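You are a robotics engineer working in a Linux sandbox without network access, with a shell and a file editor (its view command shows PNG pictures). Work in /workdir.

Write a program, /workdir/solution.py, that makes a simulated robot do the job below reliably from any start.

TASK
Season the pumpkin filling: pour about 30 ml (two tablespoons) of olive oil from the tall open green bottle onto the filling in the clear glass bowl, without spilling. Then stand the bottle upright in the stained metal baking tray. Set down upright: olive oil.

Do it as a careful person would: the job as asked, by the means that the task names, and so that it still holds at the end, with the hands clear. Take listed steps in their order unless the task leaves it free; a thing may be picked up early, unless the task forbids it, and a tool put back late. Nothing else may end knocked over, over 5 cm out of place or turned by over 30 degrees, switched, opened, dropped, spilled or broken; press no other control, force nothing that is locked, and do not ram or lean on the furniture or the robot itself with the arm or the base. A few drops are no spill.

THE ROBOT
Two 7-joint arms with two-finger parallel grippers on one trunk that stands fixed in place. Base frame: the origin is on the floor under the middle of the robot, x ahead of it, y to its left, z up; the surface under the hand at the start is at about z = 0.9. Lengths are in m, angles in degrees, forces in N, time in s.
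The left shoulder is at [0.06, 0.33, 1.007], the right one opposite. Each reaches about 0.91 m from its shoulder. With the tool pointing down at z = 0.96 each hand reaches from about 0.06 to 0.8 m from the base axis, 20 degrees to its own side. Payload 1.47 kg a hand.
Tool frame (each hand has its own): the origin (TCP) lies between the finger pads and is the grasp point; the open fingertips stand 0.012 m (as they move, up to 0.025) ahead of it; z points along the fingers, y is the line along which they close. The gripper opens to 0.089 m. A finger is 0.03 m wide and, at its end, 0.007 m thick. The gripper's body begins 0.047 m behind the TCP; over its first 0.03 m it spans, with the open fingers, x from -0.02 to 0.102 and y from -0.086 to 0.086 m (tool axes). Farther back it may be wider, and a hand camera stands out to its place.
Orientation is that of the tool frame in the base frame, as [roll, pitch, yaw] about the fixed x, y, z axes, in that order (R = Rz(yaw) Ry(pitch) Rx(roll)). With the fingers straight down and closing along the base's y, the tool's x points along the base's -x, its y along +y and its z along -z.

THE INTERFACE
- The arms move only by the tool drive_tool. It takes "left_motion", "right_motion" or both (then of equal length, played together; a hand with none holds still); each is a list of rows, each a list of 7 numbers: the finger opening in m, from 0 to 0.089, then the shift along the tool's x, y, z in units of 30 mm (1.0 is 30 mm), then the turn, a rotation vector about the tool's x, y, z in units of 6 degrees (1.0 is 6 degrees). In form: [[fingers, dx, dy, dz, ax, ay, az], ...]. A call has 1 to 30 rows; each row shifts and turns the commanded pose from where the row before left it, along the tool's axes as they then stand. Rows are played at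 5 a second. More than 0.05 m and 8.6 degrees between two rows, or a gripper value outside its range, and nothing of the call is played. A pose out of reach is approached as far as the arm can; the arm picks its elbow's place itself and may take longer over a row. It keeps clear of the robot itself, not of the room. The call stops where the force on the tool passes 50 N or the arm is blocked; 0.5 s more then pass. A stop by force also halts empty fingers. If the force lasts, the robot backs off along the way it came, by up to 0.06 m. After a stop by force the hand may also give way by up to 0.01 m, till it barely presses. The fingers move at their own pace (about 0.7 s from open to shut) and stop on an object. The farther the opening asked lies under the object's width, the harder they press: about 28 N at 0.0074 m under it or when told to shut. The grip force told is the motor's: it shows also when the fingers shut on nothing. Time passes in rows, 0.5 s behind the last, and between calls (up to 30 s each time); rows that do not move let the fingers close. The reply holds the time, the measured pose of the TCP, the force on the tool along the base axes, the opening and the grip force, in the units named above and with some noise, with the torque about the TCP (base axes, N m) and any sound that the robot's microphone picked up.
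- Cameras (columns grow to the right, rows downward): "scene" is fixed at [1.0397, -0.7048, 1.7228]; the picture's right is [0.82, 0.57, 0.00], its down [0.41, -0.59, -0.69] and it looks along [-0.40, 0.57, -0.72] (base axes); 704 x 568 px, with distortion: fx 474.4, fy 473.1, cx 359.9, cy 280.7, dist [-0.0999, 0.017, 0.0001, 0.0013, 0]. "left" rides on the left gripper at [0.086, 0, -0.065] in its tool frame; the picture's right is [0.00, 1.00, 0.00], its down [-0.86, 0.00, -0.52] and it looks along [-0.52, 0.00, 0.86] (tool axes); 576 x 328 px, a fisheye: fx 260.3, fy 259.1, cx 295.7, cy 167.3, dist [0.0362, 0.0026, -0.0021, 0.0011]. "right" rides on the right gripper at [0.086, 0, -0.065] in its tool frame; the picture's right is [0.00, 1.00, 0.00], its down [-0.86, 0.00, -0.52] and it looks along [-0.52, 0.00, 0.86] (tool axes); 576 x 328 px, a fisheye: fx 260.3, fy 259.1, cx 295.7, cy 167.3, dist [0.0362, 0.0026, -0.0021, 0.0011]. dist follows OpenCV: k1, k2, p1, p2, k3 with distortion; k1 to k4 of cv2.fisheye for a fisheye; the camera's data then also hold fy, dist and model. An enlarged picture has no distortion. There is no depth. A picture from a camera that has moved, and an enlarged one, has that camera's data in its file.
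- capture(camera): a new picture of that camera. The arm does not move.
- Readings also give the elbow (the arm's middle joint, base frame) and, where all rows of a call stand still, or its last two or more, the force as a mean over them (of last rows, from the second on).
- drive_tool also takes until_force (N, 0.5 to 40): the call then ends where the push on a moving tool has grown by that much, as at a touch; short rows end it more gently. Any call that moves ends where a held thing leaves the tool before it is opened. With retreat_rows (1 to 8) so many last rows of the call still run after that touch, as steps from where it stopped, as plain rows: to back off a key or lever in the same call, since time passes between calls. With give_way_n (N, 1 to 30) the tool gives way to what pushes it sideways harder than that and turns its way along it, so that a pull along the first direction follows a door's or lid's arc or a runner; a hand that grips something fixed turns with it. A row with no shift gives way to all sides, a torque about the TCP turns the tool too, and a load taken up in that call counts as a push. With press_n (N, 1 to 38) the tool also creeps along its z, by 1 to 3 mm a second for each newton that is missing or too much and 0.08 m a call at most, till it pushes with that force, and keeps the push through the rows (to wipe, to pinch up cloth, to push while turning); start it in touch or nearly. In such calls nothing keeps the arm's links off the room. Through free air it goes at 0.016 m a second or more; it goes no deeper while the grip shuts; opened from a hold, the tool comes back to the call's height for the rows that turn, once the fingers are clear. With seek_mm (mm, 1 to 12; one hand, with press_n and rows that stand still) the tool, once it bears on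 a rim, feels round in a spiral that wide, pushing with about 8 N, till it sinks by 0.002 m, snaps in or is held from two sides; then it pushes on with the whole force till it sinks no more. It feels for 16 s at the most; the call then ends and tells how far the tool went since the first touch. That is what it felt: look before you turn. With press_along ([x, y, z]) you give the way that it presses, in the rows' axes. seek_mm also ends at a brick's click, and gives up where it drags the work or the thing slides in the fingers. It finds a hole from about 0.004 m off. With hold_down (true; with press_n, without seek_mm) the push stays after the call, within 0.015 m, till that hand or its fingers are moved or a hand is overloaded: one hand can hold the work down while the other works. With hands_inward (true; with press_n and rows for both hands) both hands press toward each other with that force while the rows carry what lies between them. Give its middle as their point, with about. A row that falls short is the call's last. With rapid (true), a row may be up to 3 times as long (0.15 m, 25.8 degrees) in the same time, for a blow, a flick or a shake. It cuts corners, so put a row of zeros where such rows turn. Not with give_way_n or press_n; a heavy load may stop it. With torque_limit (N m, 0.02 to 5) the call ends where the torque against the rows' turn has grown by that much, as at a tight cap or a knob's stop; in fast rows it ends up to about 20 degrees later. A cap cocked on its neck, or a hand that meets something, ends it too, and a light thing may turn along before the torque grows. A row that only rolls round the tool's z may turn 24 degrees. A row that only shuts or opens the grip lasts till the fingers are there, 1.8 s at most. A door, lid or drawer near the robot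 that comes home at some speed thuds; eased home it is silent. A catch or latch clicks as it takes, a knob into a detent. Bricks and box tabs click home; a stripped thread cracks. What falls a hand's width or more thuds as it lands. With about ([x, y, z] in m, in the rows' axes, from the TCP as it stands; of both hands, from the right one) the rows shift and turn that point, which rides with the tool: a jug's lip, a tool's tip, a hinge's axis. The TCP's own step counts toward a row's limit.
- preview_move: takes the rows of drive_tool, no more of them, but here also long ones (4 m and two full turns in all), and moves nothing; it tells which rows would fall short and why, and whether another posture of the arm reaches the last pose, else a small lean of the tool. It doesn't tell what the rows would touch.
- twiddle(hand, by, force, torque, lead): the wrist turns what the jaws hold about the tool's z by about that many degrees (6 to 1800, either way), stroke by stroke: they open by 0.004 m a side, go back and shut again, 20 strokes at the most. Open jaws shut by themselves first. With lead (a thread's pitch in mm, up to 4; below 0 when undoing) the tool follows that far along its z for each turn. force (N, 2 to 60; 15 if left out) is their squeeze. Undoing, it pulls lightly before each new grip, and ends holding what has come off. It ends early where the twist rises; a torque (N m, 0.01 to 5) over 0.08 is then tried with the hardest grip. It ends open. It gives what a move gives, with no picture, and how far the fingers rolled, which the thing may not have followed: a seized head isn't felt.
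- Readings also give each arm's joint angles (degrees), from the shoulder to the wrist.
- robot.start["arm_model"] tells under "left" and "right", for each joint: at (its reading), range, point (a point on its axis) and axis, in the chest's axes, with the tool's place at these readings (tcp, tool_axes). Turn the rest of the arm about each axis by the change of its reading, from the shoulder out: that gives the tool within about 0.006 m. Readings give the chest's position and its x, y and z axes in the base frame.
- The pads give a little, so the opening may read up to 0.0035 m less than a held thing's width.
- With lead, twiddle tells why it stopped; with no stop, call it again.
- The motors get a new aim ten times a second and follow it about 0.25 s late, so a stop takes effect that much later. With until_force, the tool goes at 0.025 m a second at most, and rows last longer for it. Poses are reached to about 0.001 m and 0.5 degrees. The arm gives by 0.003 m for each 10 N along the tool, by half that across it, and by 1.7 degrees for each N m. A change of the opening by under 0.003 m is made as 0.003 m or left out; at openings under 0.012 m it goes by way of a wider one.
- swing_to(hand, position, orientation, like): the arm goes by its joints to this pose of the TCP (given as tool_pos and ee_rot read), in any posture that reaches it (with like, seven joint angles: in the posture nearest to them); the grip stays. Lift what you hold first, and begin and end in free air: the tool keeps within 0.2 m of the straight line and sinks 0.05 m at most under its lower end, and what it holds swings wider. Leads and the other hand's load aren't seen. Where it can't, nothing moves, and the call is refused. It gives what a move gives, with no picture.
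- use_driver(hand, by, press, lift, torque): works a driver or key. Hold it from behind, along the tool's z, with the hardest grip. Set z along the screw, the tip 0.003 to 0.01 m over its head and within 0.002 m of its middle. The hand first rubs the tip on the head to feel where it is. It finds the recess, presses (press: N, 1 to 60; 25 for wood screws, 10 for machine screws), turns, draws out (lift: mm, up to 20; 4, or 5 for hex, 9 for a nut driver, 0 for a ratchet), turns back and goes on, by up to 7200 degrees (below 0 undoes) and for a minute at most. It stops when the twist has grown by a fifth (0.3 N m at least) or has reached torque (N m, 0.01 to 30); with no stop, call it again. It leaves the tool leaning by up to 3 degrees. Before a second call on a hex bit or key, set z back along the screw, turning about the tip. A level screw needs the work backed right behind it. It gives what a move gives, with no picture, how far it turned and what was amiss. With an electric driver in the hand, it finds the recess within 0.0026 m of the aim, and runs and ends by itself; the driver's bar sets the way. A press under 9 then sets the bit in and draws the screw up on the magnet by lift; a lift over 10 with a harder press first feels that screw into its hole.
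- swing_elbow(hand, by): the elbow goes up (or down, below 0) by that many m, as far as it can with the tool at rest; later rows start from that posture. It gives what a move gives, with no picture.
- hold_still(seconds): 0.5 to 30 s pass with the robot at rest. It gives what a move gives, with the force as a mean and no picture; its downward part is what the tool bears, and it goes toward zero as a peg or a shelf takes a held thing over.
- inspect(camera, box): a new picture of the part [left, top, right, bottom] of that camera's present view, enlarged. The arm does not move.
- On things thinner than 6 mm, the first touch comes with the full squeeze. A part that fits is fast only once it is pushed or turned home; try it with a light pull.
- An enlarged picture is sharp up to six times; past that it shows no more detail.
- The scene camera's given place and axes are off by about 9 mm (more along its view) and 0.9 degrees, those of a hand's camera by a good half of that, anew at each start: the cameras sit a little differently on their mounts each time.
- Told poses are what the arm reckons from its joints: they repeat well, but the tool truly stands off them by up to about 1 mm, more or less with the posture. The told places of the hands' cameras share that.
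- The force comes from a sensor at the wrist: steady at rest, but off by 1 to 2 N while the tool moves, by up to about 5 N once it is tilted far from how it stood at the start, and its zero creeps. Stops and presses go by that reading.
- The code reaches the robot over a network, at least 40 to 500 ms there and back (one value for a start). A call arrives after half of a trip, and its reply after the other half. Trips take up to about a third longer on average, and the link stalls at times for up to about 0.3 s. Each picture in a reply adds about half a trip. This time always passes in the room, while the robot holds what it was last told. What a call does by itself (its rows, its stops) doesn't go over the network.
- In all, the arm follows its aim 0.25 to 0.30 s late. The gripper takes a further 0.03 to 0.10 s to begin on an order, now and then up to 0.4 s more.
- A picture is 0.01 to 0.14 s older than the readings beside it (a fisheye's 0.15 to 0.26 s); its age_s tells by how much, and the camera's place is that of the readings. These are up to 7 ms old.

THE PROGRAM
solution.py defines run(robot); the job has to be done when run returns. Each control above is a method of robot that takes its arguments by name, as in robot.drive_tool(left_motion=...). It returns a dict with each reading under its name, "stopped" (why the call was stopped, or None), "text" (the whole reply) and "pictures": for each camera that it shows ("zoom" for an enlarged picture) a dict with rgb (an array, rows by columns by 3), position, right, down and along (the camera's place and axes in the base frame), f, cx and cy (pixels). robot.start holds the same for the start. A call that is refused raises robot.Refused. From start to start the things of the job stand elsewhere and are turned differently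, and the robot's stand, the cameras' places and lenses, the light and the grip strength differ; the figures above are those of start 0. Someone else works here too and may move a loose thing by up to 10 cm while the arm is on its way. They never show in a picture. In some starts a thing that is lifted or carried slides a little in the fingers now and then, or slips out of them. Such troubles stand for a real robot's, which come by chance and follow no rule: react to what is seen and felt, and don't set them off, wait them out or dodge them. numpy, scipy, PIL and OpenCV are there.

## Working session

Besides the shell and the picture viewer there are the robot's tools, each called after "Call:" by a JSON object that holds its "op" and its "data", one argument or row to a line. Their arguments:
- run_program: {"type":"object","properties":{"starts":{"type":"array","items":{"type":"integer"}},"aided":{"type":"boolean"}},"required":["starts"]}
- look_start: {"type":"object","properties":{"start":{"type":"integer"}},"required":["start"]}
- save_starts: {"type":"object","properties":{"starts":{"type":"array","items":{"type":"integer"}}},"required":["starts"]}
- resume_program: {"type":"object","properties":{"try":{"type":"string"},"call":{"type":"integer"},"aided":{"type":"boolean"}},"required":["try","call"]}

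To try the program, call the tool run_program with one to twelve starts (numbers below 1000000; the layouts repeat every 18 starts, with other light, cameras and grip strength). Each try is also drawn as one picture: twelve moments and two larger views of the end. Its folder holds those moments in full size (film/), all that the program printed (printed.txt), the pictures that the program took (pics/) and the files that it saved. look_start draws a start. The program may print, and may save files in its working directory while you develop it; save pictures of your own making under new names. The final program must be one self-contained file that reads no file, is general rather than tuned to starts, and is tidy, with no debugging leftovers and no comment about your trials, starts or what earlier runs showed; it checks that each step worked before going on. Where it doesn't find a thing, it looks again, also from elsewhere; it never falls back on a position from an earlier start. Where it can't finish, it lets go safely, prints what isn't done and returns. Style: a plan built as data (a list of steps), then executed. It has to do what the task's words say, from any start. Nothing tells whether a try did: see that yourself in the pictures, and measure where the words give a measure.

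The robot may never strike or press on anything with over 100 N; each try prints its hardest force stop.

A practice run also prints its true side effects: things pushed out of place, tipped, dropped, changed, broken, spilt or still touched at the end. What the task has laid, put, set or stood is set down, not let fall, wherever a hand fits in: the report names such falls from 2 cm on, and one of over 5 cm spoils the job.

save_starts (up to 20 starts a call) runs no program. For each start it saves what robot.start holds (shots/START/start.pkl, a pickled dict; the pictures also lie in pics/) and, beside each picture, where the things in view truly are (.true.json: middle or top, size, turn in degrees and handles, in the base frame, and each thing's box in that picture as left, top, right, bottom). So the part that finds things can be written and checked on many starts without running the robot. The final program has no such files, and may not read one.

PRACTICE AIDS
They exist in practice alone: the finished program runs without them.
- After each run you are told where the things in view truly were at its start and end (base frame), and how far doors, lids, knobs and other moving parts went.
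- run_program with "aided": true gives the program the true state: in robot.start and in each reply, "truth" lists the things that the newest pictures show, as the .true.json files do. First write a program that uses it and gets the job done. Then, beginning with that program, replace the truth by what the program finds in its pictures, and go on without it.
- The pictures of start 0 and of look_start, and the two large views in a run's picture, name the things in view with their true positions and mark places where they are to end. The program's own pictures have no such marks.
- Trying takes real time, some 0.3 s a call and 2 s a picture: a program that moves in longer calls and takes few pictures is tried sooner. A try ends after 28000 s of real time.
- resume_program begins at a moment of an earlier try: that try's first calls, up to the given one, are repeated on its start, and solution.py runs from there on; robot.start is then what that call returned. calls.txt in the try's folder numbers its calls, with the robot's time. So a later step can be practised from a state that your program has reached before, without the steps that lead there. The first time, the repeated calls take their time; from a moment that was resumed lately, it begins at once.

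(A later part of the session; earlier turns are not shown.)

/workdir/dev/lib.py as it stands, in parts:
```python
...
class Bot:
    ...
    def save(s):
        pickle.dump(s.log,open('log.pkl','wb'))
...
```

Call:
{"op": "run_program", "data": {
  "starts": [412,413,414,415,416,417,418,419,420,421,422,423]
}}

```text
start 412: the program ran to its end; ended at 119 s after 73 calls; force stops 0; side effects: none; picture: runs/027_start412/film.png
truly, at the start (base frame, m): olive oil bottle middle [0.255, -0.14, 1.044], turned -157.0 degrees; glass mixing bowl middle [0.703, 0.052, 0.951], turned -90.0 degrees; baking tray top [0.689, -0.31, 0.902], turned -89.0 degrees; lid middle [0.4, -0.35, 0.91], turned -90.0 degrees
truly, at the end (base frame, m): olive oil bottle middle [0.674, -0.28, 1.046], turned -177.0 degrees; glass mixing bowl middle [0.703, 0.052, 0.951], turned -90.0 degrees; baking tray top [0.689, -0.31, 0.902], turned -89.0 degrees; stained baking tray middle [0.689, -0.31, 0.912], turned -89.0 degrees; burnt pumpkin scrap middle [0.782, -0.176, 0.904], turned -90.0 degrees; tablespoon middle [0.925, -0.31, 0.909], turned -86.0 degrees; piece of pasta dough middle [0.688, -0.645, 0.917]; piece of pasta dough middle [0.569, -0.63, 0.916]; lid middle [0.4, -0.35, 0.91], turned -90.0 degrees; fork middle [0.985, -0.32, 0.911], turned -93.0 degrees; egg middle [0.816, -0.668, 0.928], turned 107.0 degrees; ramekin middle [0.94, -0.61, 0.923], turned -90.0 degrees; china egg rest middle [0.815, -0.7, 0.907], turned -90.0 degrees; piece of pasta dough middle [0.682, -0.739, 0.917]; piece of pasta dough middle [0.573, -0.733, 0.916]; egg middle [0.816, -0.74, 0.928], turned 107.0 degrees
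Tipped to 86.8 degrees: 25 ml poured so far.
Tipped to 85.8 degrees: 33 ml poured so far.
Done: about 33 ml poured, and the bottle stands in the tray.

start 413: the program ran to its end; ended at 133 s after 85 calls; force stops 0; side effects: none; picture: runs/027_start413/film.png
truly, at the start (base frame, m): olive oil bottle middle [0.48, 0.025, 1.044], turned -3.0 degrees; glass mixing bowl middle [0.703, 0.102, 0.951], turned -90.0 degrees; baking tray top [0.689, -0.26, 0.902], turned -89.0 degrees; lid middle [0.4, -0.3, 0.91], turned -90.0 degrees; pumpkin filling middle [0.698, 0.101, 0.932]
truly, at the end (base frame, m): olive oil bottle middle [0.687, -0.292, 1.046], turned -23.0 degrees; glass mixing bowl middle [0.703, 0.102, 0.951], turned -90.0 degrees; baking tray top [0.689, -0.26, 0.902], turned -89.0 degrees; stained baking tray middle [0.689, -0.26, 0.912], turned -89.0 degrees; lid middle [0.4, -0.3, 0.91], turned -90.0 degrees; burnt pumpkin scrap middle [0.782, -0.126, 0.904], turned -90.0 degrees
Tipped to 85.1 degrees: 22 ml poured so far.
Tipped to 84.5 degrees: 30 ml poured so far.
Done: about 30 ml poured, and the bottle stands in the tray.

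start 414: the program ran to its end; ended at 124 s after 86 calls; force stops 0; side effects: none; picture: runs/027_start414/film.png
truly, at the start (base frame, m): olive oil bottle middle [0.439, 0.095, 1.044], turned 38.0 degrees; glass mixing bowl middle [0.753, 0.102, 0.951], turned -90.0 degrees; baking tray top [0.739, -0.26, 0.902], turned -89.0 degrees; lid middle [0.45, -0.3, 0.91], turned -90.0 degrees
truly, at the end (base frame, m): olive oil bottle middle [0.723, -0.224, 1.046], turned -23.0 degrees; glass mixing bowl middle [0.753, 0.102, 0.951], turned -90.0 degrees; baking tray top [0.739, -0.26, 0.902], turned -89.0 degrees; stained baking tray middle [0.739, -0.26, 0.912], turned -89.0 degrees; lid middle [0.45, -0.3, 0.91], turned -90.0 degrees; burnt pumpkin scrap middle [0.832, -0.126, 0.904], turned -90.0 degrees; pumpkin filling middle [0.748, 0.101, 0.932]
Tipped to 88.0 degrees: 19 ml poured so far.
Tipped to 87.7 degrees: 30 ml poured so far.
Done: about 30 ml poured, and the bottle stands in the tray.

start 415: the program ran to its end; ended at 140 s after 87 calls; force stops 0; side effects: none; picture: runs/027_start415/film.png
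truly, at the start (base frame, m): olive oil bottle middle [0.492, 0.035, 1.044], turned -174.0 degrees; glass mixing bowl middle [0.717, 0.091, 0.951], turned 10.0 degrees; baking tray top [0.716, -0.306, 0.902], turned 91.0 degrees; lid middle [0.4, -0.3, 0.91], turned -90.0 degrees; pumpkin filling middle [0.718, 0.087, 0.932]
truly, at the end (base frame, m): olive oil bottle middle [0.715, -0.295, 1.046], turned 166.0 degrees; glass mixing bowl middle [0.717, 0.091, 0.951], turned 10.0 degrees; baking tray top [0.716, -0.306, 0.902], turned 91.0 degrees; stained baking tray middle [0.716, -0.306, 0.912], turned 91.0 degrees; burnt pumpkin scrap middle [0.621, -0.44, 0.904], turned 90.0 degrees; lid middle [0.4, -0.3, 0.91], turned -90.0 degrees
Tipped to 87.7 degrees: 19 ml poured so far.
Tipped to 87.5 degrees: 27 ml poured so far.
Tipped to 86.4 degrees: 30 ml poured so far.
Done: about 30 ml poured, and the bottle stands in the tray.

start 416: the program ran to its end; ended at 132 s after 77 calls; force stops 0; side effects: none; picture: runs/027_start416/film.png
truly, at the start (base frame, m): olive oil bottle middle [0.289, -0.074, 1.044], turned -75.0 degrees; glass mixing bowl middle [0.702, 0.052, 0.951], turned -90.0 degrees; baking tray top [0.689, -0.31, 0.902], turned -89.0 degrees; lid middle [0.4, -0.35, 0.91], turned -90.0 degrees
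truly, at the end (base frame, m): olive oil bottle middle [0.676, -0.314, 1.046], turned -116.0 degrees; glass mixing bowl middle [0.702, 0.052, 0.951], turned -90.0 degrees; baking tray top [0.689, -0.31, 0.902], turned -89.0 degrees; stained baking tray middle [0.689, -0.31, 0.912], turned -89.0 degrees; piece of pasta dough middle [0.569, -0.63, 0.916]; piece of pasta dough middle [0.689, -0.644, 0.917]; lid middle [0.4, -0.35, 0.91], turned -90.0 degrees; egg middle [0.816, -0.667, 0.928], turned 107.0 degrees
truly, parts that move: right table drawer slides from 0 (shut) to 360 (open) mm: 0 at the start, 0 to 0 on the way, 0 at the end
Tipped to 87.1 degrees: 26 ml poured so far.
Tipped to 86.0 degrees: 34 ml poured so far.
Done: about 34 ml poured, and the bottle stands in the tray.

start 417: the program ran to its end; ended at 130 s after 81 calls; force stops 0; side effects: none; picture: runs/027_start417/film.png
truly, at the start (base frame, m): olive oil bottle middle [0.325, -0.011, 1.044], turned -122.0 degrees; glass mixing bowl middle [0.703, 0.052, 0.951], turned -90.0 degrees; baking tray top [0.689, -0.31, 0.902], turned -89.0 degrees; lid middle [0.4, -0.35, 0.91], turned -90.0 degrees; pumpkin filling middle [0.698, 0.051, 0.932]
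truly, at the end (base frame, m): olive oil bottle middle [0.685, -0.261, 1.046], turned -61.0 degrees; glass mixing bowl middle [0.703, 0.052, 0.951], turned -90.0 degrees; baking tray top [0.689, -0.31, 0.902], turned -89.0 degrees; burnt pumpkin scrap middle [0.782, -0.176, 0.904], turned -90.0 degrees; stained baking tray middle [0.689, -0.31, 0.912], turned -89.0 degrees; pumpkin filling middle [0.698, 0.051, 0.932]; lid middle [0.4, -0.35, 0.91], turned -90.0 degrees
Tipped to 86.6 degrees: 22 ml poured so far.
Tipped to 86.0 degrees: 31 ml poured so far.
Done: about 31 ml poured, and the bottle stands in the tray.

start 418: the program ran to its end; ended at 155 s after 90 calls; force stops 0; side effects: none; picture: runs/027_start418/film.png
truly, at the start (base frame, m): olive oil bottle middle [0.434, -0.065, 1.044], turned 70.0 degrees; glass mixing bowl middle [0.702, 0.102, 0.951], turned -90.0 degrees; baking tray top [0.689, -0.26, 0.902], turned -89.0 degrees; lid middle [0.4, -0.3, 0.91], turned -90.0 degrees
truly, at the end (base frame, m): olive oil bottle middle [0.678, -0.259, 1.046], turned 69.0 degrees; glass mixing bowl middle [0.702, 0.102, 0.951], turned -90.0 degrees; stained baking tray middle [0.689, -0.26, 0.912], turned -89.0 degrees; piece of pasta dough middle [0.569, -0.58, 0.916]; piece of pasta dough middle [0.689, -0.594, 0.917]; lid middle [0.4, -0.3, 0.91], turned -90.0 degrees; egg middle [0.816, -0.617, 0.928], turned 107.0 degrees; burnt pumpkin scrap middle [0.782, -0.126, 0.904], turned -90.0 degrees
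Tipped to 86.7 degrees: 22 ml poured so far.
Tipped to 86.2 degrees: 33 ml poured so far.
Done: about 33 ml poured, and the bottle stands in the tray.

start 419: the program ran to its end; ended at 148 s after 96 calls; force stops 0; side effects: none; picture: runs/027_start419/film.png
truly, at the start (base frame, m): olive oil bottle middle [0.496, 0.082, 1.044], turned -114.0 degrees; glass mixing bowl middle [0.702, 0.102, 0.951], turned -90.0 degrees; baking tray top [0.689, -0.26, 0.902], turned -89.0 degrees; lid middle [0.4, -0.3, 0.91], turned -90.0 degrees
truly, at the end (base frame, m): olive oil bottle middle [0.684, -0.319, 1.046], turned -118.0 degrees; glass mixing bowl middle [0.702, 0.102, 0.951], turned -90.0 degrees; baking tray top [0.689, -0.26, 0.902], turned -89.0 degrees; stained baking tray middle [0.689, -0.26, 0.912], turned -89.0 degrees; piece of pasta dough middle [0.569, -0.58, 0.916]; piece of pasta dough middle [0.689, -0.594, 0.917]; lid middle [0.4, -0.3, 0.91], turned -90.0 degrees; egg middle [0.816, -0.617, 0.928], turned 107.0 degrees; piece of pasta dough middle [0.573, -0.683, 0.916]; china egg rest middle [0.815, -0.65, 0.907], turned -90.0 degrees; tablespoon middle [0.925, -0.26, 0.909], turned -86.0 degrees; burnt pumpkin scrap middle [0.782, -0.126, 0.904], turned -90.0 degrees; egg middle [0.816, -0.689, 0.928], turned 107.0 degrees; ramekin middle [0.94, -0.56, 0.923], turned -90.0 degrees; fork middle [0.985, -0.27, 0.911], turned -93.0 degrees; piece of pasta dough middle [0.573, -0.779, 0.916]
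Could not lift the bottle: the bottle has slid 27 mm down in the fingers.
Tipped to 87.5 degrees: 24 ml poured so far.
Tipped to 86.7 degrees: 32 ml poured so far.
Done: about 32 ml poured, and the bottle stands in the tray.

start 420: the program ran to its end; ended at 137 s after 85 calls; force stops 0; side effects: none; picture: runs/027_start420/film.png
truly, at the start (base frame, m): olive oil bottle middle [0.261, -0.146, 1.044], turned 72.0 degrees; glass mixing bowl middle [0.703, 0.152, 0.951], turned -90.0 degrees; baking tray top [0.689, -0.21, 0.902], turned -89.0 degrees; lid middle [0.4, -0.25, 0.91], turned -90.0 degrees
truly, at the end (base frame, m): olive oil bottle middle [0.679, -0.208, 1.046], turned 114.0 degrees; glass mixing bowl middle [0.703, 0.152, 0.951], turned -90.0 degrees; baking tray top [0.689, -0.21, 0.902], turned -89.0 degrees; stained baking tray middle [0.689, -0.21, 0.912], turned -89.0 degrees; burnt pumpkin scrap middle [0.782, -0.076, 0.904], turned -90.0 degrees; pumpkin filling middle [0.698, 0.151, 0.932]; lid middle [0.4, -0.25, 0.91], turned -90.0 degrees; pasta machine crank middle [0.238, -0.702, 0.978], turned to 0.0 degrees (shut 0.0, open 360.0); pasta machine geared roller middle [0.275, -0.729, 0.998], turned to 0.0 degrees (shut 0.0, open 360.0)
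truly, parts that move: pasta machine crank turns from 0 (shut) to 360 (open) degrees: 0 at the start, 0 to 0 on the way, 0 at the end; pasta machine geared roller turns from 0 (shut) to 360 (open) degrees: 0 at the start, 0 to 0 on the way, 0 at the end
Tipped to 85.0 degrees: 24 ml poured so far.
Tipped to 84.3 degrees: 30 ml poured so far.
Done: about 30 ml poured, and the bottle stands in the tray.

start 421: the program ran to its end; ended at 127 s after 79 calls; force stops 0; side effects: none; picture: runs/027_start421/film.png
truly, at the start (base frame, m): olive oil bottle middle [0.242, 0.03, 1.044], turned -43.0 degrees; glass mixing bowl middle [0.655, 0.158, 0.951], turned 90.0 degrees; baking tray top [0.689, -0.21, 0.902], turned -89.0 degrees; lid middle [0.4, -0.25, 0.91], turned -90.0 degrees; stained baking tray middle [0.689, -0.21, 0.912], turned -89.0 degrees
truly, at the end (base frame, m): olive oil bottle middle [0.685, -0.217, 1.046], turned -85.0 degrees; glass mixing bowl middle [0.655, 0.158, 0.951], turned 90.0 degrees; baking tray top [0.689, -0.21, 0.902], turned -89.0 degrees; stained baking tray middle [0.689, -0.21, 0.912], turned -89.0 degrees; piece of pasta dough middle [0.688, -0.545, 0.917]; piece of pasta dough middle [0.569, -0.53, 0.916]; tablespoon middle [0.925, -0.21, 0.909], turned -86.0 degrees; egg middle [0.816, -0.568, 0.928], turned 107.0 degrees; burnt pumpkin scrap middle [0.782, -0.076, 0.904], turned -90.0 degrees; lid middle [0.4, -0.25, 0.91], turned -90.0 degrees; fork middle [0.985, -0.22, 0.911], turned -93.0 degrees; ramekin middle [0.94, -0.51, 0.923], turned -90.0 degrees; china egg rest middle [0.815, -0.6, 0.907], turned -90.0 degrees; piece of pasta dough middle [0.682, -0.639, 0.917]; egg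 middle [0.816, -0.64, 0.928], turned 107.0 degrees; piece of pasta dough middle [0.573, -0.633, 0.916]
truly, parts that move: pasta machine crank turns from 0 (shut) to 360 (open) degrees: 0 at the start, 0 to 0 on the way, 0 at the end
Tipped to 87.5 degrees: 22 ml poured so far.
Tipped to 86.8 degrees: 30 ml poured so far.
Done: about 30 ml poured, and the bottle stands in the tray.

start 422: the program ran to its end; ended at 150 s after 79 calls; force stops 0; side effects: none; picture: runs/027_start422/film.png
truly, at the start (base frame, m): olive oil bottle middle [0.495, 0.026, 1.044], turned 66.0 degrees; glass mixing bowl middle [0.683, 0.105, 0.951], turned -3.0 degrees; baking tray top [0.739, -0.26, 0.902], turned -89.0 degrees
truly, at the end (base frame, m): olive oil bottle middle [0.739, -0.252, 1.046], turned 25.0 degrees; glass mixing bowl middle [0.683, 0.105, 0.951], turned -3.0 degrees; baking tray top [0.739, -0.26, 0.902], turned -89.0 degrees; stained baking tray middle [0.739, -0.26, 0.912], turned -89.0 degrees; lid middle [0.45, -0.3, 0.91], turned -90.0 degrees; burnt pumpkin scrap middle [0.832, -0.126, 0.904], turned -90.0 degrees; piece of pasta dough middle [0.619, -0.58, 0.916]
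Tipped to 87.4 degrees: 22 ml poured so far.
Tipped to 86.9 degrees: 33 ml poured so far.
Done: about 33 ml poured, and the bottle stands in the tray.

start 423: the program ran to its end; ended at 133 s after 76 calls; force stops 0; side effects: none; picture: runs/027_start423/film.png
truly, at the start (base frame, m): olive oil bottle middle [0.472, -0.309, 1.044], turned -104.0 degrees; glass mixing bowl middle [0.702, 0.052, 0.951], turned -90.0 degrees; baking tray top [0.689, -0.31, 0.902], turned -89.0 degrees; lid middle [0.4, -0.35, 0.91], turned -90.0 degrees; pumpkin filling middle [0.698, 0.051, 0.932]
truly, at the end (base frame, m): olive oil bottle middle [0.69, -0.304, 1.046], turned -64.0 degrees; glass mixing bowl middle [0.702, 0.052, 0.951], turned -90.0 degrees; stained baking tray middle [0.689, -0.31, 0.912], turned -89.0 degrees; burnt pumpkin scrap middle [0.782, -0.176, 0.904], turned -90.0 degrees; pumpkin filling middle [0.698, 0.051, 0.932]; lid middle [0.4, -0.35, 0.91], turned -90.0 degrees
Tipped to 86.2 degrees: 24 ml poured so far.
Tipped to 85.4 degrees: 30 ml poured so far.
Done: about 30 ml poured, and the bottle stands in the tray.
```

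```bash
cd /workdir/dev; cp cand_v4.py good_v4.py; ls /workdir/runs/027_start412 /workdir/runs/027_start412/film; python - <<'E'
from PIL import Image, ImageDraw
import glob
ims=[]
for s in range(412,424):
    f=sorted(glob.glob(f'/workdir/runs/027_start{s}/film/*'))
    f=[x for x in f if x.endswith(('png','jpg'))]
    im=Image.open(f'/workdir/runs/027_start{s}/film.png').convert('RGB')
    end=im.crop((0,600,640,1000)).resize((480,300)); ImageDraw.Draw(end).text((4,4),str(s),fill=(255,255,0)); ims.append(end)
W=Image.new('RGB',(480*3,300*4))
for i,im in enumerate(ims): W.paste(im,(480*(i%3),300*(i//3)))
W.save('/tmp/ends.png')
E
```

```text
/workdir/runs/027_start412:
calls.txt
film
film.png
pics
printed.txt
solution.py

/workdir/runs/027_start412/film:
00_0s.png
01_13s.png
02_22s.png
03_35s.png
04_47s.png
05_56s.png
06_70s.png
07_80s.png
08_88s.png
09_104s.png
10_113s.png
11_119s.png
```

View /tmp/ends.png

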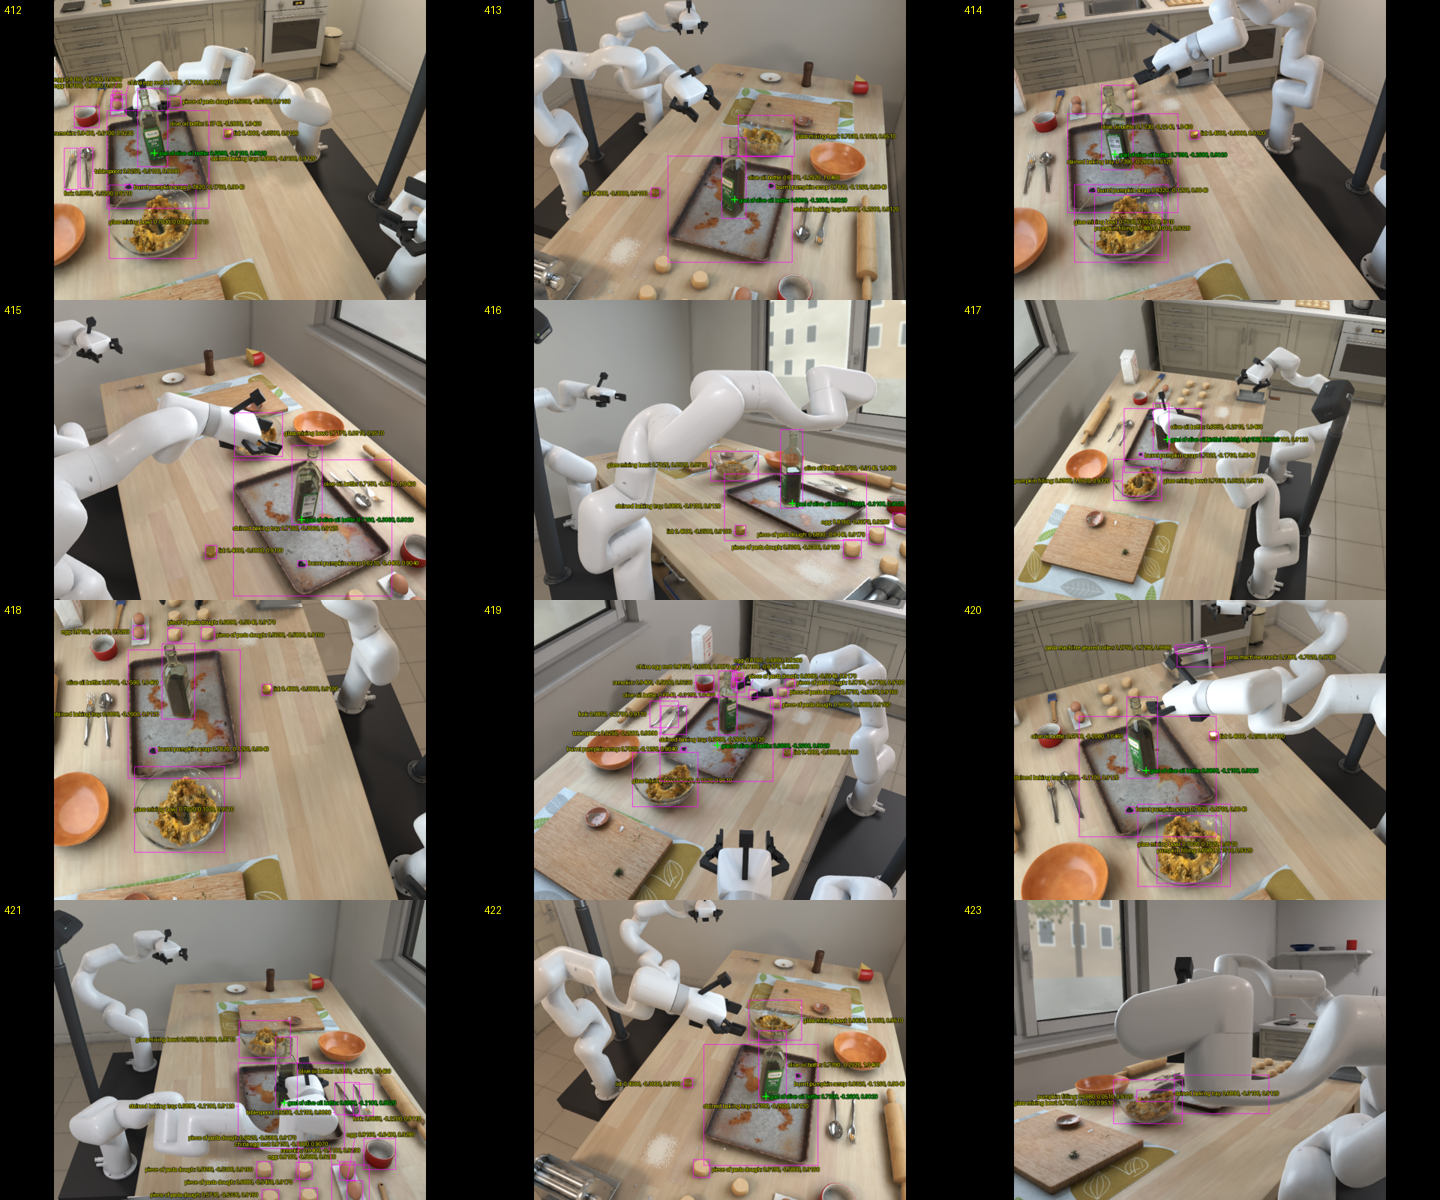

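Call:
{"op": "run_program", "data": {
  "starts": [424,425,426,427,428,429,5012,7345,12001,45678,98765,314159]
}}

```text
start 424: the program ran to its end; ended at 153 s after 82 calls; force stops 0; side effects: none; picture: runs/028_start424/film.png
truly, at the start (base frame, m): olive oil bottle middle [0.471, -0.116, 1.044], turned -106.0 degrees; glass mixing bowl middle [0.753, 0.102, 0.951], turned -90.0 degrees; baking tray top [0.739, -0.26, 0.902], turned -89.0 degrees; lid middle [0.45, -0.3, 0.91], turned -90.0 degrees
truly, at the end (base frame, m): olive oil bottle middle [0.726, -0.236, 1.046], turned -108.0 degrees; glass mixing bowl middle [0.753, 0.102, 0.951], turned -90.0 degrees; baking tray top [0.739, -0.26, 0.902], turned -89.0 degrees; stained baking tray middle [0.739, -0.26, 0.912], turned -89.0 degrees; piece of pasta dough middle [0.619, -0.58, 0.916]; lid middle [0.45, -0.3, 0.91], turned -90.0 degrees; piece of pasta dough middle [0.738, -0.595, 0.917]; burnt pumpkin scrap middle [0.832, -0.126, 0.904], turned -90.0 degrees; tablespoon middle [0.975, -0.26, 0.909], turned -86.0 degrees
Tipped to 86.1 degrees: 21 ml poured so far.
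Tipped to 85.7 degrees: 29 ml poured so far.
Done: about 29 ml poured, and the bottle stands in the tray.

start 425: the program ran to its end; ended at 1072 s after 584 calls; force stops 0; side effects: none; picture: runs/028_start425/film.png
truly, at the start (base frame, m): olive oil bottle middle [0.215, -0.009, 1.044], turned 108.0 degrees; glass mixing bowl middle [0.703, 0.102, 0.951], turned -90.0 degrees; baking tray top [0.685, -0.289, 0.902], turned -97.0 degrees; lid middle [0.4, -0.3, 0.91], turned -90.0 degrees
truly, at the end (base frame, m): olive oil bottle middle [0.228, -0.019, 1.044], turned 136.0 degrees; glass mixing bowl middle [0.703, 0.102, 0.951], turned -90.0 degrees; baking tray top [0.685, -0.289, 0.902], turned -97.0 degrees; lid middle [0.4, -0.3, 0.91], turned -90.0 degrees
Could not lift the bottle: the bottle has slid 24 mm down in the fingers.
Tipped to 87.3 degrees: 25 ml poured so far.
Tipped to 86.4 degrees: 30 ml poured so far.
Could not carry the bottle to the tray: the bottle has slipped from the grip.
Could not lift the bottle: the bottle has slid 21 mm down in the fingers.
Could not lift the bottle: the bottle has slipped from the grip.
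Could not lift the bottle: the bottle has slipped from the grip.
Could not carry the bottle to the tray: the bottle has slipped from the grip.
Could not carry the bottle to the tray: the bottle has slipped from the grip.
Could not lift the bottle: the bottle has slid 24 mm down in the fingers.
Could not lift the bottle: the bottle has slid 23 mm down in the fingers.
Could not lift the bottle: the bottle has slid 29 mm down in the fingers.
Could not carry the bottle to the tray: the bottle has slipped from the grip.
Could not carry the bottle to the tray: the bottle has slipped from the grip.
Could not carry the bottle to the tray: the bottle has slipped from the grip.
Could not carry the bottle to the tray: the bottle has slipped from the grip.
Could not carry the bottle to the tray: the bottle has slipped from the grip.
Could not lift the bottle: the bottle has slipped from the grip.
Could not carry the bottle to the tray: the bottle has slipped from the grip.
Could not carry the bottle to the tray: the bottle has slipped from the grip.
Could not carry the bottle to the tray: the bottle has slipped from the grip.
Could not carry the bottle to the tray: the bottle has slipped from the grip.
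Could not carry the bottle to the tray: the bottle has slipped from the grip.
Not done: carry the bottle to the tray; set the bottle down in the tray; let go of the bottle; see that the bottle stands in the tray; take the hand clear. About 30 ml are poured.

start 426: the program ran to its end; ended at 162 s after 79 calls; force stops 0; side effects: none; picture: runs/028_start426/film.png
truly, at the start (base frame, m): olive oil bottle middle [0.403, 0.104, 1.044], turned 76.0 degrees; glass mixing bowl middle [0.703, 0.102, 0.951], turned -90.0 degrees; baking tray top [0.684, -0.295, 0.902], turned 97.0 degrees; lid middle [0.4, -0.3, 0.91], turned -90.0 degrees
truly, at the end (base frame, m): olive oil bottle middle [0.674, -0.282, 1.046], turned 76.0 degrees; glass mixing bowl middle [0.703, 0.102, 0.951], turned -90.0 degrees; baking tray top [0.684, -0.295, 0.902], turned 97.0 degrees; burnt pumpkin scrap middle [0.604, -0.438, 0.904], turned 96.0 degrees; stained baking tray middle [0.684, -0.295, 0.912], turned 97.0 degrees; piece of pasta dough middle [0.569, -0.58, 0.916]; piece of pasta dough middle [0.688, -0.595, 0.917]; lid middle [0.4, -0.3, 0.91], turned -90.0 degrees; egg middle [0.816, -0.618, 0.928], turned 107.0 degrees; piece of pasta dough middle [0.682, -0.689, 0.917]; piece of pasta dough middle [0.573, -0.683, 0.916]
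Tipped to 88.9 degrees: 22 ml poured so far.
Tipped to 88.2 degrees: 29 ml poured so far.
Done: about 29 ml poured, and the bottle stands in the tray.

start 427: the program ran to its end; ended at 195 s after 105 calls; force stops 0; side effects: none; picture: runs/028_start427/film.png
truly, at the start (base frame, m): olive oil bottle middle [0.428, 0.041, 1.044], turned 2.0 degrees; glass mixing bowl middle [0.753, 0.152, 0.951], turned -90.0 degrees; baking tray top [0.725, -0.223, 0.902], turned -81.0 degrees; lid middle [0.45, -0.25, 0.91], turned -90.0 degrees
truly, at the end (base frame, m): olive oil bottle middle [0.721, -0.229, 1.046], turned -16.0 degrees; glass mixing bowl middle [0.753, 0.152, 0.951], turned -90.0 degrees; baking tray top [0.725, -0.223, 0.902], turned -81.0 degrees; stained baking tray middle [0.725, -0.223, 0.912], turned -81.0 degrees; lid middle [0.45, -0.25, 0.91], turned -90.0 degrees; burnt pumpkin scrap middle [0.798, -0.077, 0.904], turned -82.0 degrees
truly, parts that move: pasta machine crank turns from 0 (shut) to 360 (open) degrees: 0 at the start, 0 to 0 on the way, 0 at the end; pasta machine geared roller turns from 0 (shut) to 360 (open) degrees: 0 at the start, 0 to 0 on the way, 0 at the end
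Could not lift the bottle: the bottle has slid 25 mm down in the fingers.
Tipped to 88.3 degrees: 22 ml poured so far.
Tipped to 87.7 degrees: 33 ml poured so far.
Done: about 33 ml poured, and the bottle stands in the tray.

start 428: the program ran to its end; ended at 150 s after 88 calls; force stops 0; side effects: none; picture: runs/028_start428/film.png
truly, at the start (base frame, m): olive oil bottle middle [0.466, 0.033, 1.044], turned -145.0 degrees; glass mixing bowl middle [0.702, 0.102, 0.951], turned -90.0 degrees; baking tray top [0.696, -0.298, 0.902], turned 95.0 degrees; lid middle [0.4, -0.3, 0.91], turned -90.0 degrees; pumpkin filling middle [0.698, 0.101, 0.932]
truly, at the end (base frame, m): olive oil bottle middle [0.687, -0.287, 1.046], turned 154.0 degrees; glass mixing bowl middle [0.702, 0.102, 0.951], turned -90.0 degrees; stained baking tray middle [0.696, -0.298, 0.912], turned 95.0 degrees; lid middle [0.4, -0.3, 0.91], turned -90.0 degrees; burnt pumpkin scrap middle [0.613, -0.439, 0.904], turned 94.0 degrees
Tipped to 85.7 degrees: 20 ml poured so far.
Tipped to 85.3 degrees: 31 ml poured so far.
Done: about 31 ml poured, and the bottle stands in the tray.

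start 429: the program ran to its end; ended at 123 s after 77 calls; force stops 0; side effects: none; picture: runs/028_start429/film.png
truly, at the start (base frame, m): olive oil bottle middle [0.274, 0.033, 1.044], turned 32.0 degrees; glass mixing bowl middle [0.603, 0.056, 0.951], turned -4.0 degrees; baking tray top [0.689, -0.31, 0.902], turned -89.0 degrees; pumpkin filling middle [0.603, 0.052, 0.932]; lid middle [0.4, -0.35, 0.91], turned -90.0 degrees
truly, at the end (base frame, m): olive oil bottle middle [0.676, -0.304, 1.046], turned -28.0 degrees; glass mixing bowl middle [0.603, 0.056, 0.951], turned -4.0 degrees; baking tray top [0.689, -0.31, 0.902], turned -89.0 degrees; stained baking tray middle [0.689, -0.31, 0.912], turned -89.0 degrees; piece of pasta dough middle [0.569, -0.63, 0.916]; lid middle [0.4, -0.35, 0.91], turned -90.0 degrees; piece of pasta dough middle [0.688, -0.645, 0.917]; burnt pumpkin scrap middle [0.782, -0.176, 0.904], turned -90.0 degrees
Tipped to 85.7 degrees: 22 ml poured so far.
Tipped to 85.1 degrees: 30 ml poured so far.
Done: about 30 ml poured, and the bottle stands in the tray.

start 5012: the program ran to its end; ended at 121 s after 75 calls; force stops 0; side effects: none; picture: runs/028_start5012/film.png
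truly, at the start (base frame, m): olive oil bottle middle [0.495, 0.026, 1.044], turned 66.0 degrees; glass mixing bowl middle [0.683, 0.105, 0.951], turned -3.0 degrees; baking tray top [0.739, -0.26, 0.902], turned -89.0 degrees; lid middle [0.45, -0.3, 0.91], turned -90.0 degrees
truly, at the end (base frame, m): olive oil bottle middle [0.73, -0.256, 1.046], turned 86.0 degrees; glass mixing bowl middle [0.683, 0.105, 0.951], turned -3.0 degrees; baking tray top [0.739, -0.26, 0.902], turned -89.0 degrees; stained baking tray middle [0.739, -0.26, 0.912], turned -89.0 degrees; piece of pasta dough middle [0.738, -0.595, 0.917]; piece of pasta dough middle [0.619, -0.58, 0.916]; burnt pumpkin scrap middle [0.832, -0.126, 0.904], turned -90.0 degrees; tablespoon middle [0.975, -0.26, 0.909], turned -86.0 degrees; lid middle [0.45, -0.3, 0.91], turned -90.0 degrees; egg middle [0.866, -0.618, 0.928], turned 107.0 degrees; piece of pasta dough middle [0.732, -0.689, 0.917]; china egg rest middle [0.865, -0.65, 0.907], turned -90.0 degrees; piece of pasta dough middle [0.623, -0.683, 0.916]; fork middle [1.035, -0.27, 0.911], turned -93.0 degrees; ramekin middle [0.99, -0.56, 0.923], turned -90.0 degrees; egg middle [0.866, -0.69, 0.928], turned 107.0 degrees
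Tipped to 85.0 degrees: 23 ml poured so far.
Tipped to 84.3 degrees: 33 ml poured so far.
Done: about 33 ml poured, and the bottle stands in the tray.

start 7345: the program ran to its end; ended at 127 s after 83 calls; force stops 0; side effects: none; picture: runs/028_start7345/film.png
truly, at the start (base frame, m): olive oil bottle middle [0.492, 0.035, 1.044], turned -174.0 degrees; glass mixing bowl middle [0.717, 0.091, 0.951], turned 10.0 degrees; baking tray top [0.716, -0.306, 0.902], turned 91.0 degrees; lid middle [0.4, -0.3, 0.91], turned -90.0 degrees
truly, at the end (base frame, m): olive oil bottle middle [0.719, -0.309, 1.046], turned 164.0 degrees; glass mixing bowl middle [0.717, 0.091, 0.951], turned 10.0 degrees; baking tray top [0.716, -0.306, 0.902], turned 91.0 degrees; stained baking tray middle [0.716, -0.306, 0.912], turned 91.0 degrees; burnt pumpkin scrap middle [0.622, -0.44, 0.904], turned 90.0 degrees; lid middle [0.4, -0.3, 0.91], turned -90.0 degrees
Tipped to 86.7 degrees: 20 ml poured so far.
Tipped to 86.2 degrees: 33 ml poured so far.
Done: about 33 ml poured, and the bottle stands in the tray.

start 12001: the program ran to its end; ended at 169 s after 87 calls; force stops 0; side effects: none; picture: runs/028_start12001/film.png
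truly, at the start (base frame, m): olive oil bottle middle [0.428, 0.041, 1.044], turned 2.0 degrees; glass mixing bowl middle [0.753, 0.152, 0.951], turned -90.0 degrees; baking tray top [0.725, -0.223, 0.902], turned -81.0 degrees; lid middle [0.45, -0.25, 0.91], turned -90.0 degrees
truly, at the end (base frame, m): olive oil bottle middle [0.713, -0.203, 1.046], turned -15.0 degrees; glass mixing bowl middle [0.753, 0.152, 0.951], turned -90.0 degrees; stained baking tray middle [0.725, -0.223, 0.912], turned -81.0 degrees; lid middle [0.45, -0.25, 0.91], turned -90.0 degrees; burnt pumpkin scrap middle [0.798, -0.077, 0.904], turned -82.0 degrees
truly, parts that move: pasta machine crank turns from 0 (shut) to 360 (open) degrees: 0 at the start, 0 to 0 on the way, 0 at the end
Could not grip the bottle: the bottle is not seen square between the fingers.
Tipped to 86.4 degrees: 22 ml poured so far.
Tipped to 85.8 degrees: 31 ml poured so far.
Done: about 31 ml poured, and the bottle stands in the tray.

start 45678: the program ran to its end; ended at 133 s after 75 calls; force stops 0; side effects: none; picture: runs/028_start45678/film.png
truly, at the start (base frame, m): olive oil bottle middle [0.403, 0.104, 1.044], turned 76.0 degrees; glass mixing bowl middle [0.703, 0.102, 0.951], turned -90.0 degrees; baking tray top [0.684, -0.295, 0.902], turned 97.0 degrees; lid middle [0.4, -0.3, 0.91], turned -90.0 degrees
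truly, at the end (base frame, m): olive oil bottle middle [0.684, -0.301, 1.046], turned 55.0 degrees; glass mixing bowl middle [0.703, 0.102, 0.951], turned -90.0 degrees; baking tray top [0.684, -0.295, 0.902], turned 97.0 degrees; burnt pumpkin scrap middle [0.604, -0.438, 0.904], turned 96.0 degrees; stained baking tray middle [0.684, -0.295, 0.912], turned 97.0 degrees; piece of pasta dough middle [0.569, -0.58, 0.916]; piece of pasta dough middle [0.688, -0.595, 0.917]; lid middle [0.4, -0.3, 0.91], turned -90.0 degrees; egg middle [0.816, -0.618, 0.928], turned 107.0 degrees; piece of pasta dough middle [0.573, -0.683, 0.916]; piece of pasta dough middle [0.682, -0.689, 0.917]
Tipped to 85.7 degrees: 19 ml poured so far.
Tipped to 85.4 degrees: 33 ml poured so far.
Done: about 33 ml poured, and the bottle stands in the tray.

start 98765: the program ran to its end; ended at 138 s after 76 calls; force stops 0; side effects: none; picture: runs/028_start98765/film.png
truly, at the start (base frame, m): olive oil bottle middle [0.48, 0.025, 1.044], turned -3.0 degrees; glass mixing bowl middle [0.702, 0.102, 0.951], turned -90.0 degrees; baking tray top [0.689, -0.26, 0.902], turned -89.0 degrees; lid middle [0.4, -0.3, 0.91], turned -90.0 degrees
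truly, at the end (base frame, m): olive oil bottle middle [0.659, -0.267, 1.046], turned -22.0 degrees; glass mixing bowl middle [0.702, 0.102, 0.951], turned -90.0 degrees; baking tray top [0.689, -0.26, 0.902], turned -89.0 degrees; stained baking tray middle [0.689, -0.26, 0.912], turned -89.0 degrees; lid middle [0.4, -0.3, 0.91], turned -90.0 degrees; burnt pumpkin scrap middle [0.782, -0.126, 0.904], turned -90.0 degrees
Tipped to 87.1 degrees: 19 ml poured so far.
Tipped to 86.7 degrees: 30 ml poured so far.
Done: about 30 ml poured, and the bottle stands in the tray.

start 314159: the program ran to its end; ended at 114 s after 74 calls; force stops 0; side effects: none; picture: runs/028_start314159/film.png
truly, at the start (base frame, m): olive oil bottle middle [0.496, 0.082, 1.044], turned -114.0 degrees; glass mixing bowl middle [0.703, 0.102, 0.951], turned -90.0 degrees; baking tray top [0.689, -0.26, 0.902], turned -89.0 degrees; lid middle [0.4, -0.3, 0.91], turned -90.0 degrees
truly, at the end (base frame, m): olive oil bottle middle [0.676, -0.266, 1.046], turned -116.0 degrees; glass mixing bowl middle [0.703, 0.102, 0.951], turned -90.0 degrees; baking tray top [0.689, -0.26, 0.902], turned -89.0 degrees; stained baking tray middle [0.689, -0.26, 0.912], turned -89.0 degrees; piece of pasta dough middle [0.569, -0.58, 0.916]; piece of pasta dough middle [0.688, -0.595, 0.917]; lid middle [0.4, -0.3, 0.91], turned -90.0 degrees; egg middle [0.816, -0.618, 0.928], turned 107.0 degrees
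truly, parts that move: right table drawer slides from 0 (shut) to 360 (open) mm: 0 at the start, 0 to 0 on the way, 0 at the end
Tipped to 87.3 degrees: 25 ml poured so far.
Tipped to 86.3 degrees: 32 ml poured so far.
Done: about 32 ml poured, and the bottle stands in the tray.
```

```bash
cd /workdir/runs/028_start425; head -130 calls.txt | cut -c1-170; ls pics | head -100 | tr '\n' ' '
```

```text
1 6.7 s drive_tool
2 13.4 s drive_tool
3 14.4 s drive_tool
4 14.6 s capture
5 14.9 s capture
6 15.3 s capture
7 18.0 s inspect
8 18.3 s inspect
9 18.8 s inspect
10 19.1 s inspect
11 21.8 s swing_to
12 23.5 s swing_to
13 23.7 s capture
14 26.9 s drive_tool
15 27.1 s capture
16 28.5 s drive_tool
17 30.3 s drive_tool
18 31.6 s hold_still
19 33.5 s drive_tool
20 33.6 s capture
21 35.7 s drive_tool
22 37.0 s hold_still
23 37.2 s capture
24 38.0 s capture
25 41.8 s drive_tool
26 42.8 s drive_tool
27 44.0 s hold_still
28 46.4 s drive_tool
29 48.4 s drive_tool
30 48.6 s capture
31 50.2 s drive_tool
32 50.4 s capture
33 51.8 s drive_tool
34 53.7 s drive_tool
35 55.0 s hold_still
36 56.9 s drive_tool
37 57.1 s capture
38 59.3 s drive_tool
39 60.6 s hold_still
40 60.8 s capture
41 62.7 s hold_still
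42 62.9 s capture
43 63.6 s capture
44 63.9 s capture
45 64.5 s inspect
46 72.0 s drive_tool
47 73.3 s hold_still
48 73.4 s capture
49 74.2 s capture
50 74.5 s capture
51 74.9 s inspect
52 78.1 s drive_tool
53 79.4 s hold_still
54 79.7 s capture
55 81.3 s drive_tool
56 86.7 s drive_tool
57 88.0 s hold_still
58 88.2 s capture
59 88.9 s capture
60 89.2 s capture
61 89.7 s inspect
62 91.9 s drive_tool
63 93.2 s hold_still
64 93.3 s capture
65 94.0 s capture
66 94.3 s capture
67 94.8 s inspect
68 96.5 s drive_tool
69 100.5 s drive_tool
70 106.4 s drive_tool
71 107.7 s hold_still
72 107.9 s capture
73 109.7 s hold_still
74 109.8 s capture
75 110.5 s capture
76 110.8 s capture
77 111.2 s inspect
78 112.7 s drive_tool
79 116.5 s drive_tool
80 122.4 s drive_tool
81 123.7 s hold_still
82 123.9 s capture
83 124.5 s capture
84 124.8 s capture
85 132.5 s drive_tool
86 133.8 s hold_still
87 134.0 s capture
88 141.6 s drive_tool
89 141.8 s capture
90 149.2 s drive_tool
91 149.4 s capture
92 156.8 s drive_tool
93 157.1 s capture
94 159.1 s drive_tool
95 159.2 s capture
96 163.8 s drive_tool
97 164.8 s drive_tool
98 166.1 s hold_still
99 168.2 s drive_tool
100 170.2 s drive_tool
101 170.3 s capture
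102 171.9 s drive_tool
103 172.2 s capture
104 173.7 s drive_tool
105 173.9 s capture
106 175.3 s drive_tool
107 177.1 s drive_tool
108 178.4 s hold_still
109 180.7 s drive_tool
110 180.9 s capture
111 183.6 s drive_tool
112 184.9 s hold_still
113 185.1 s capture
114 185.7 s capture
115 189.4 s drive_tool
116 190.3 s drive_tool
117 191.7 s hold_still
118 193.6 s drive_tool
119 195.4 s drive_tool
120 195.6 s capture
121 197.2 s drive_tool
122 197.4 s capture
123 198.7 s drive_tool
124 200.4 s drive_tool
125 201.7 s hold_still
126 203.8 s drive_tool
127 204.1 s capture
128 206.8 s drive_tool
129 208.1 s hold_still
130 208.3 s capture
000_left.json 000_left.png 000_right.json 000_right.png 000_scene.json 000_scene.png 006_scene.json 006_scene.png 007_right.json 007_right.png 008_left.json 008_left.png 009_zoom.json 009_zoom.png 010_zoom.json 010_zoom.png 011_zoom.json 011_zoom.png 012_zoom.json 012_zoom.png 016_left.json 016_left.png 019_left.json 019_left.png 025_left.json 025_left.png 028_left.json 028_left.png 029_left.json 029_left.png 037_left.json 037_left.png 039_left.json 039_left.png 045_left.json 045_left.png 049_left.json 049_left.png 051_left.json 051_left.png 052_scene.json 052_scene.png 053_right.json 053_right.png 054_zoom.json 054_zoom.png 058_left.json 058_left.png 059_scene.json 059_scene.png 060_right.json 060_right.png 061_zoom.json 061_zoom.png 065_left.json 065_left.png 070_left.json 070_left.png 071_scene.json 071_scene.png 072_right.json 072_right.png 073_zoom.json 073_zoom.png 076_left.json 076_left.png 077_scene.json 077_scene.png 078_right.json 078_right.png 079_zoom.json 079_zoom.png 086_left.json 086_left.png 088_left.json 088_left.png 089_scene.json 089_scene.png 090_right.json 090_right.png 091_zoom.json 091_zoom.png 098_left.json 098_left.png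 099_scene.json 099_scene.png 100_right.json 100_right.png 104_left.json 104_left.png 107_left.json 107_left.png 110_left.json 110_left.png 112_left.json 112_left.png 115_left.json 115_left.png 122_left.json 122_left.png 
```

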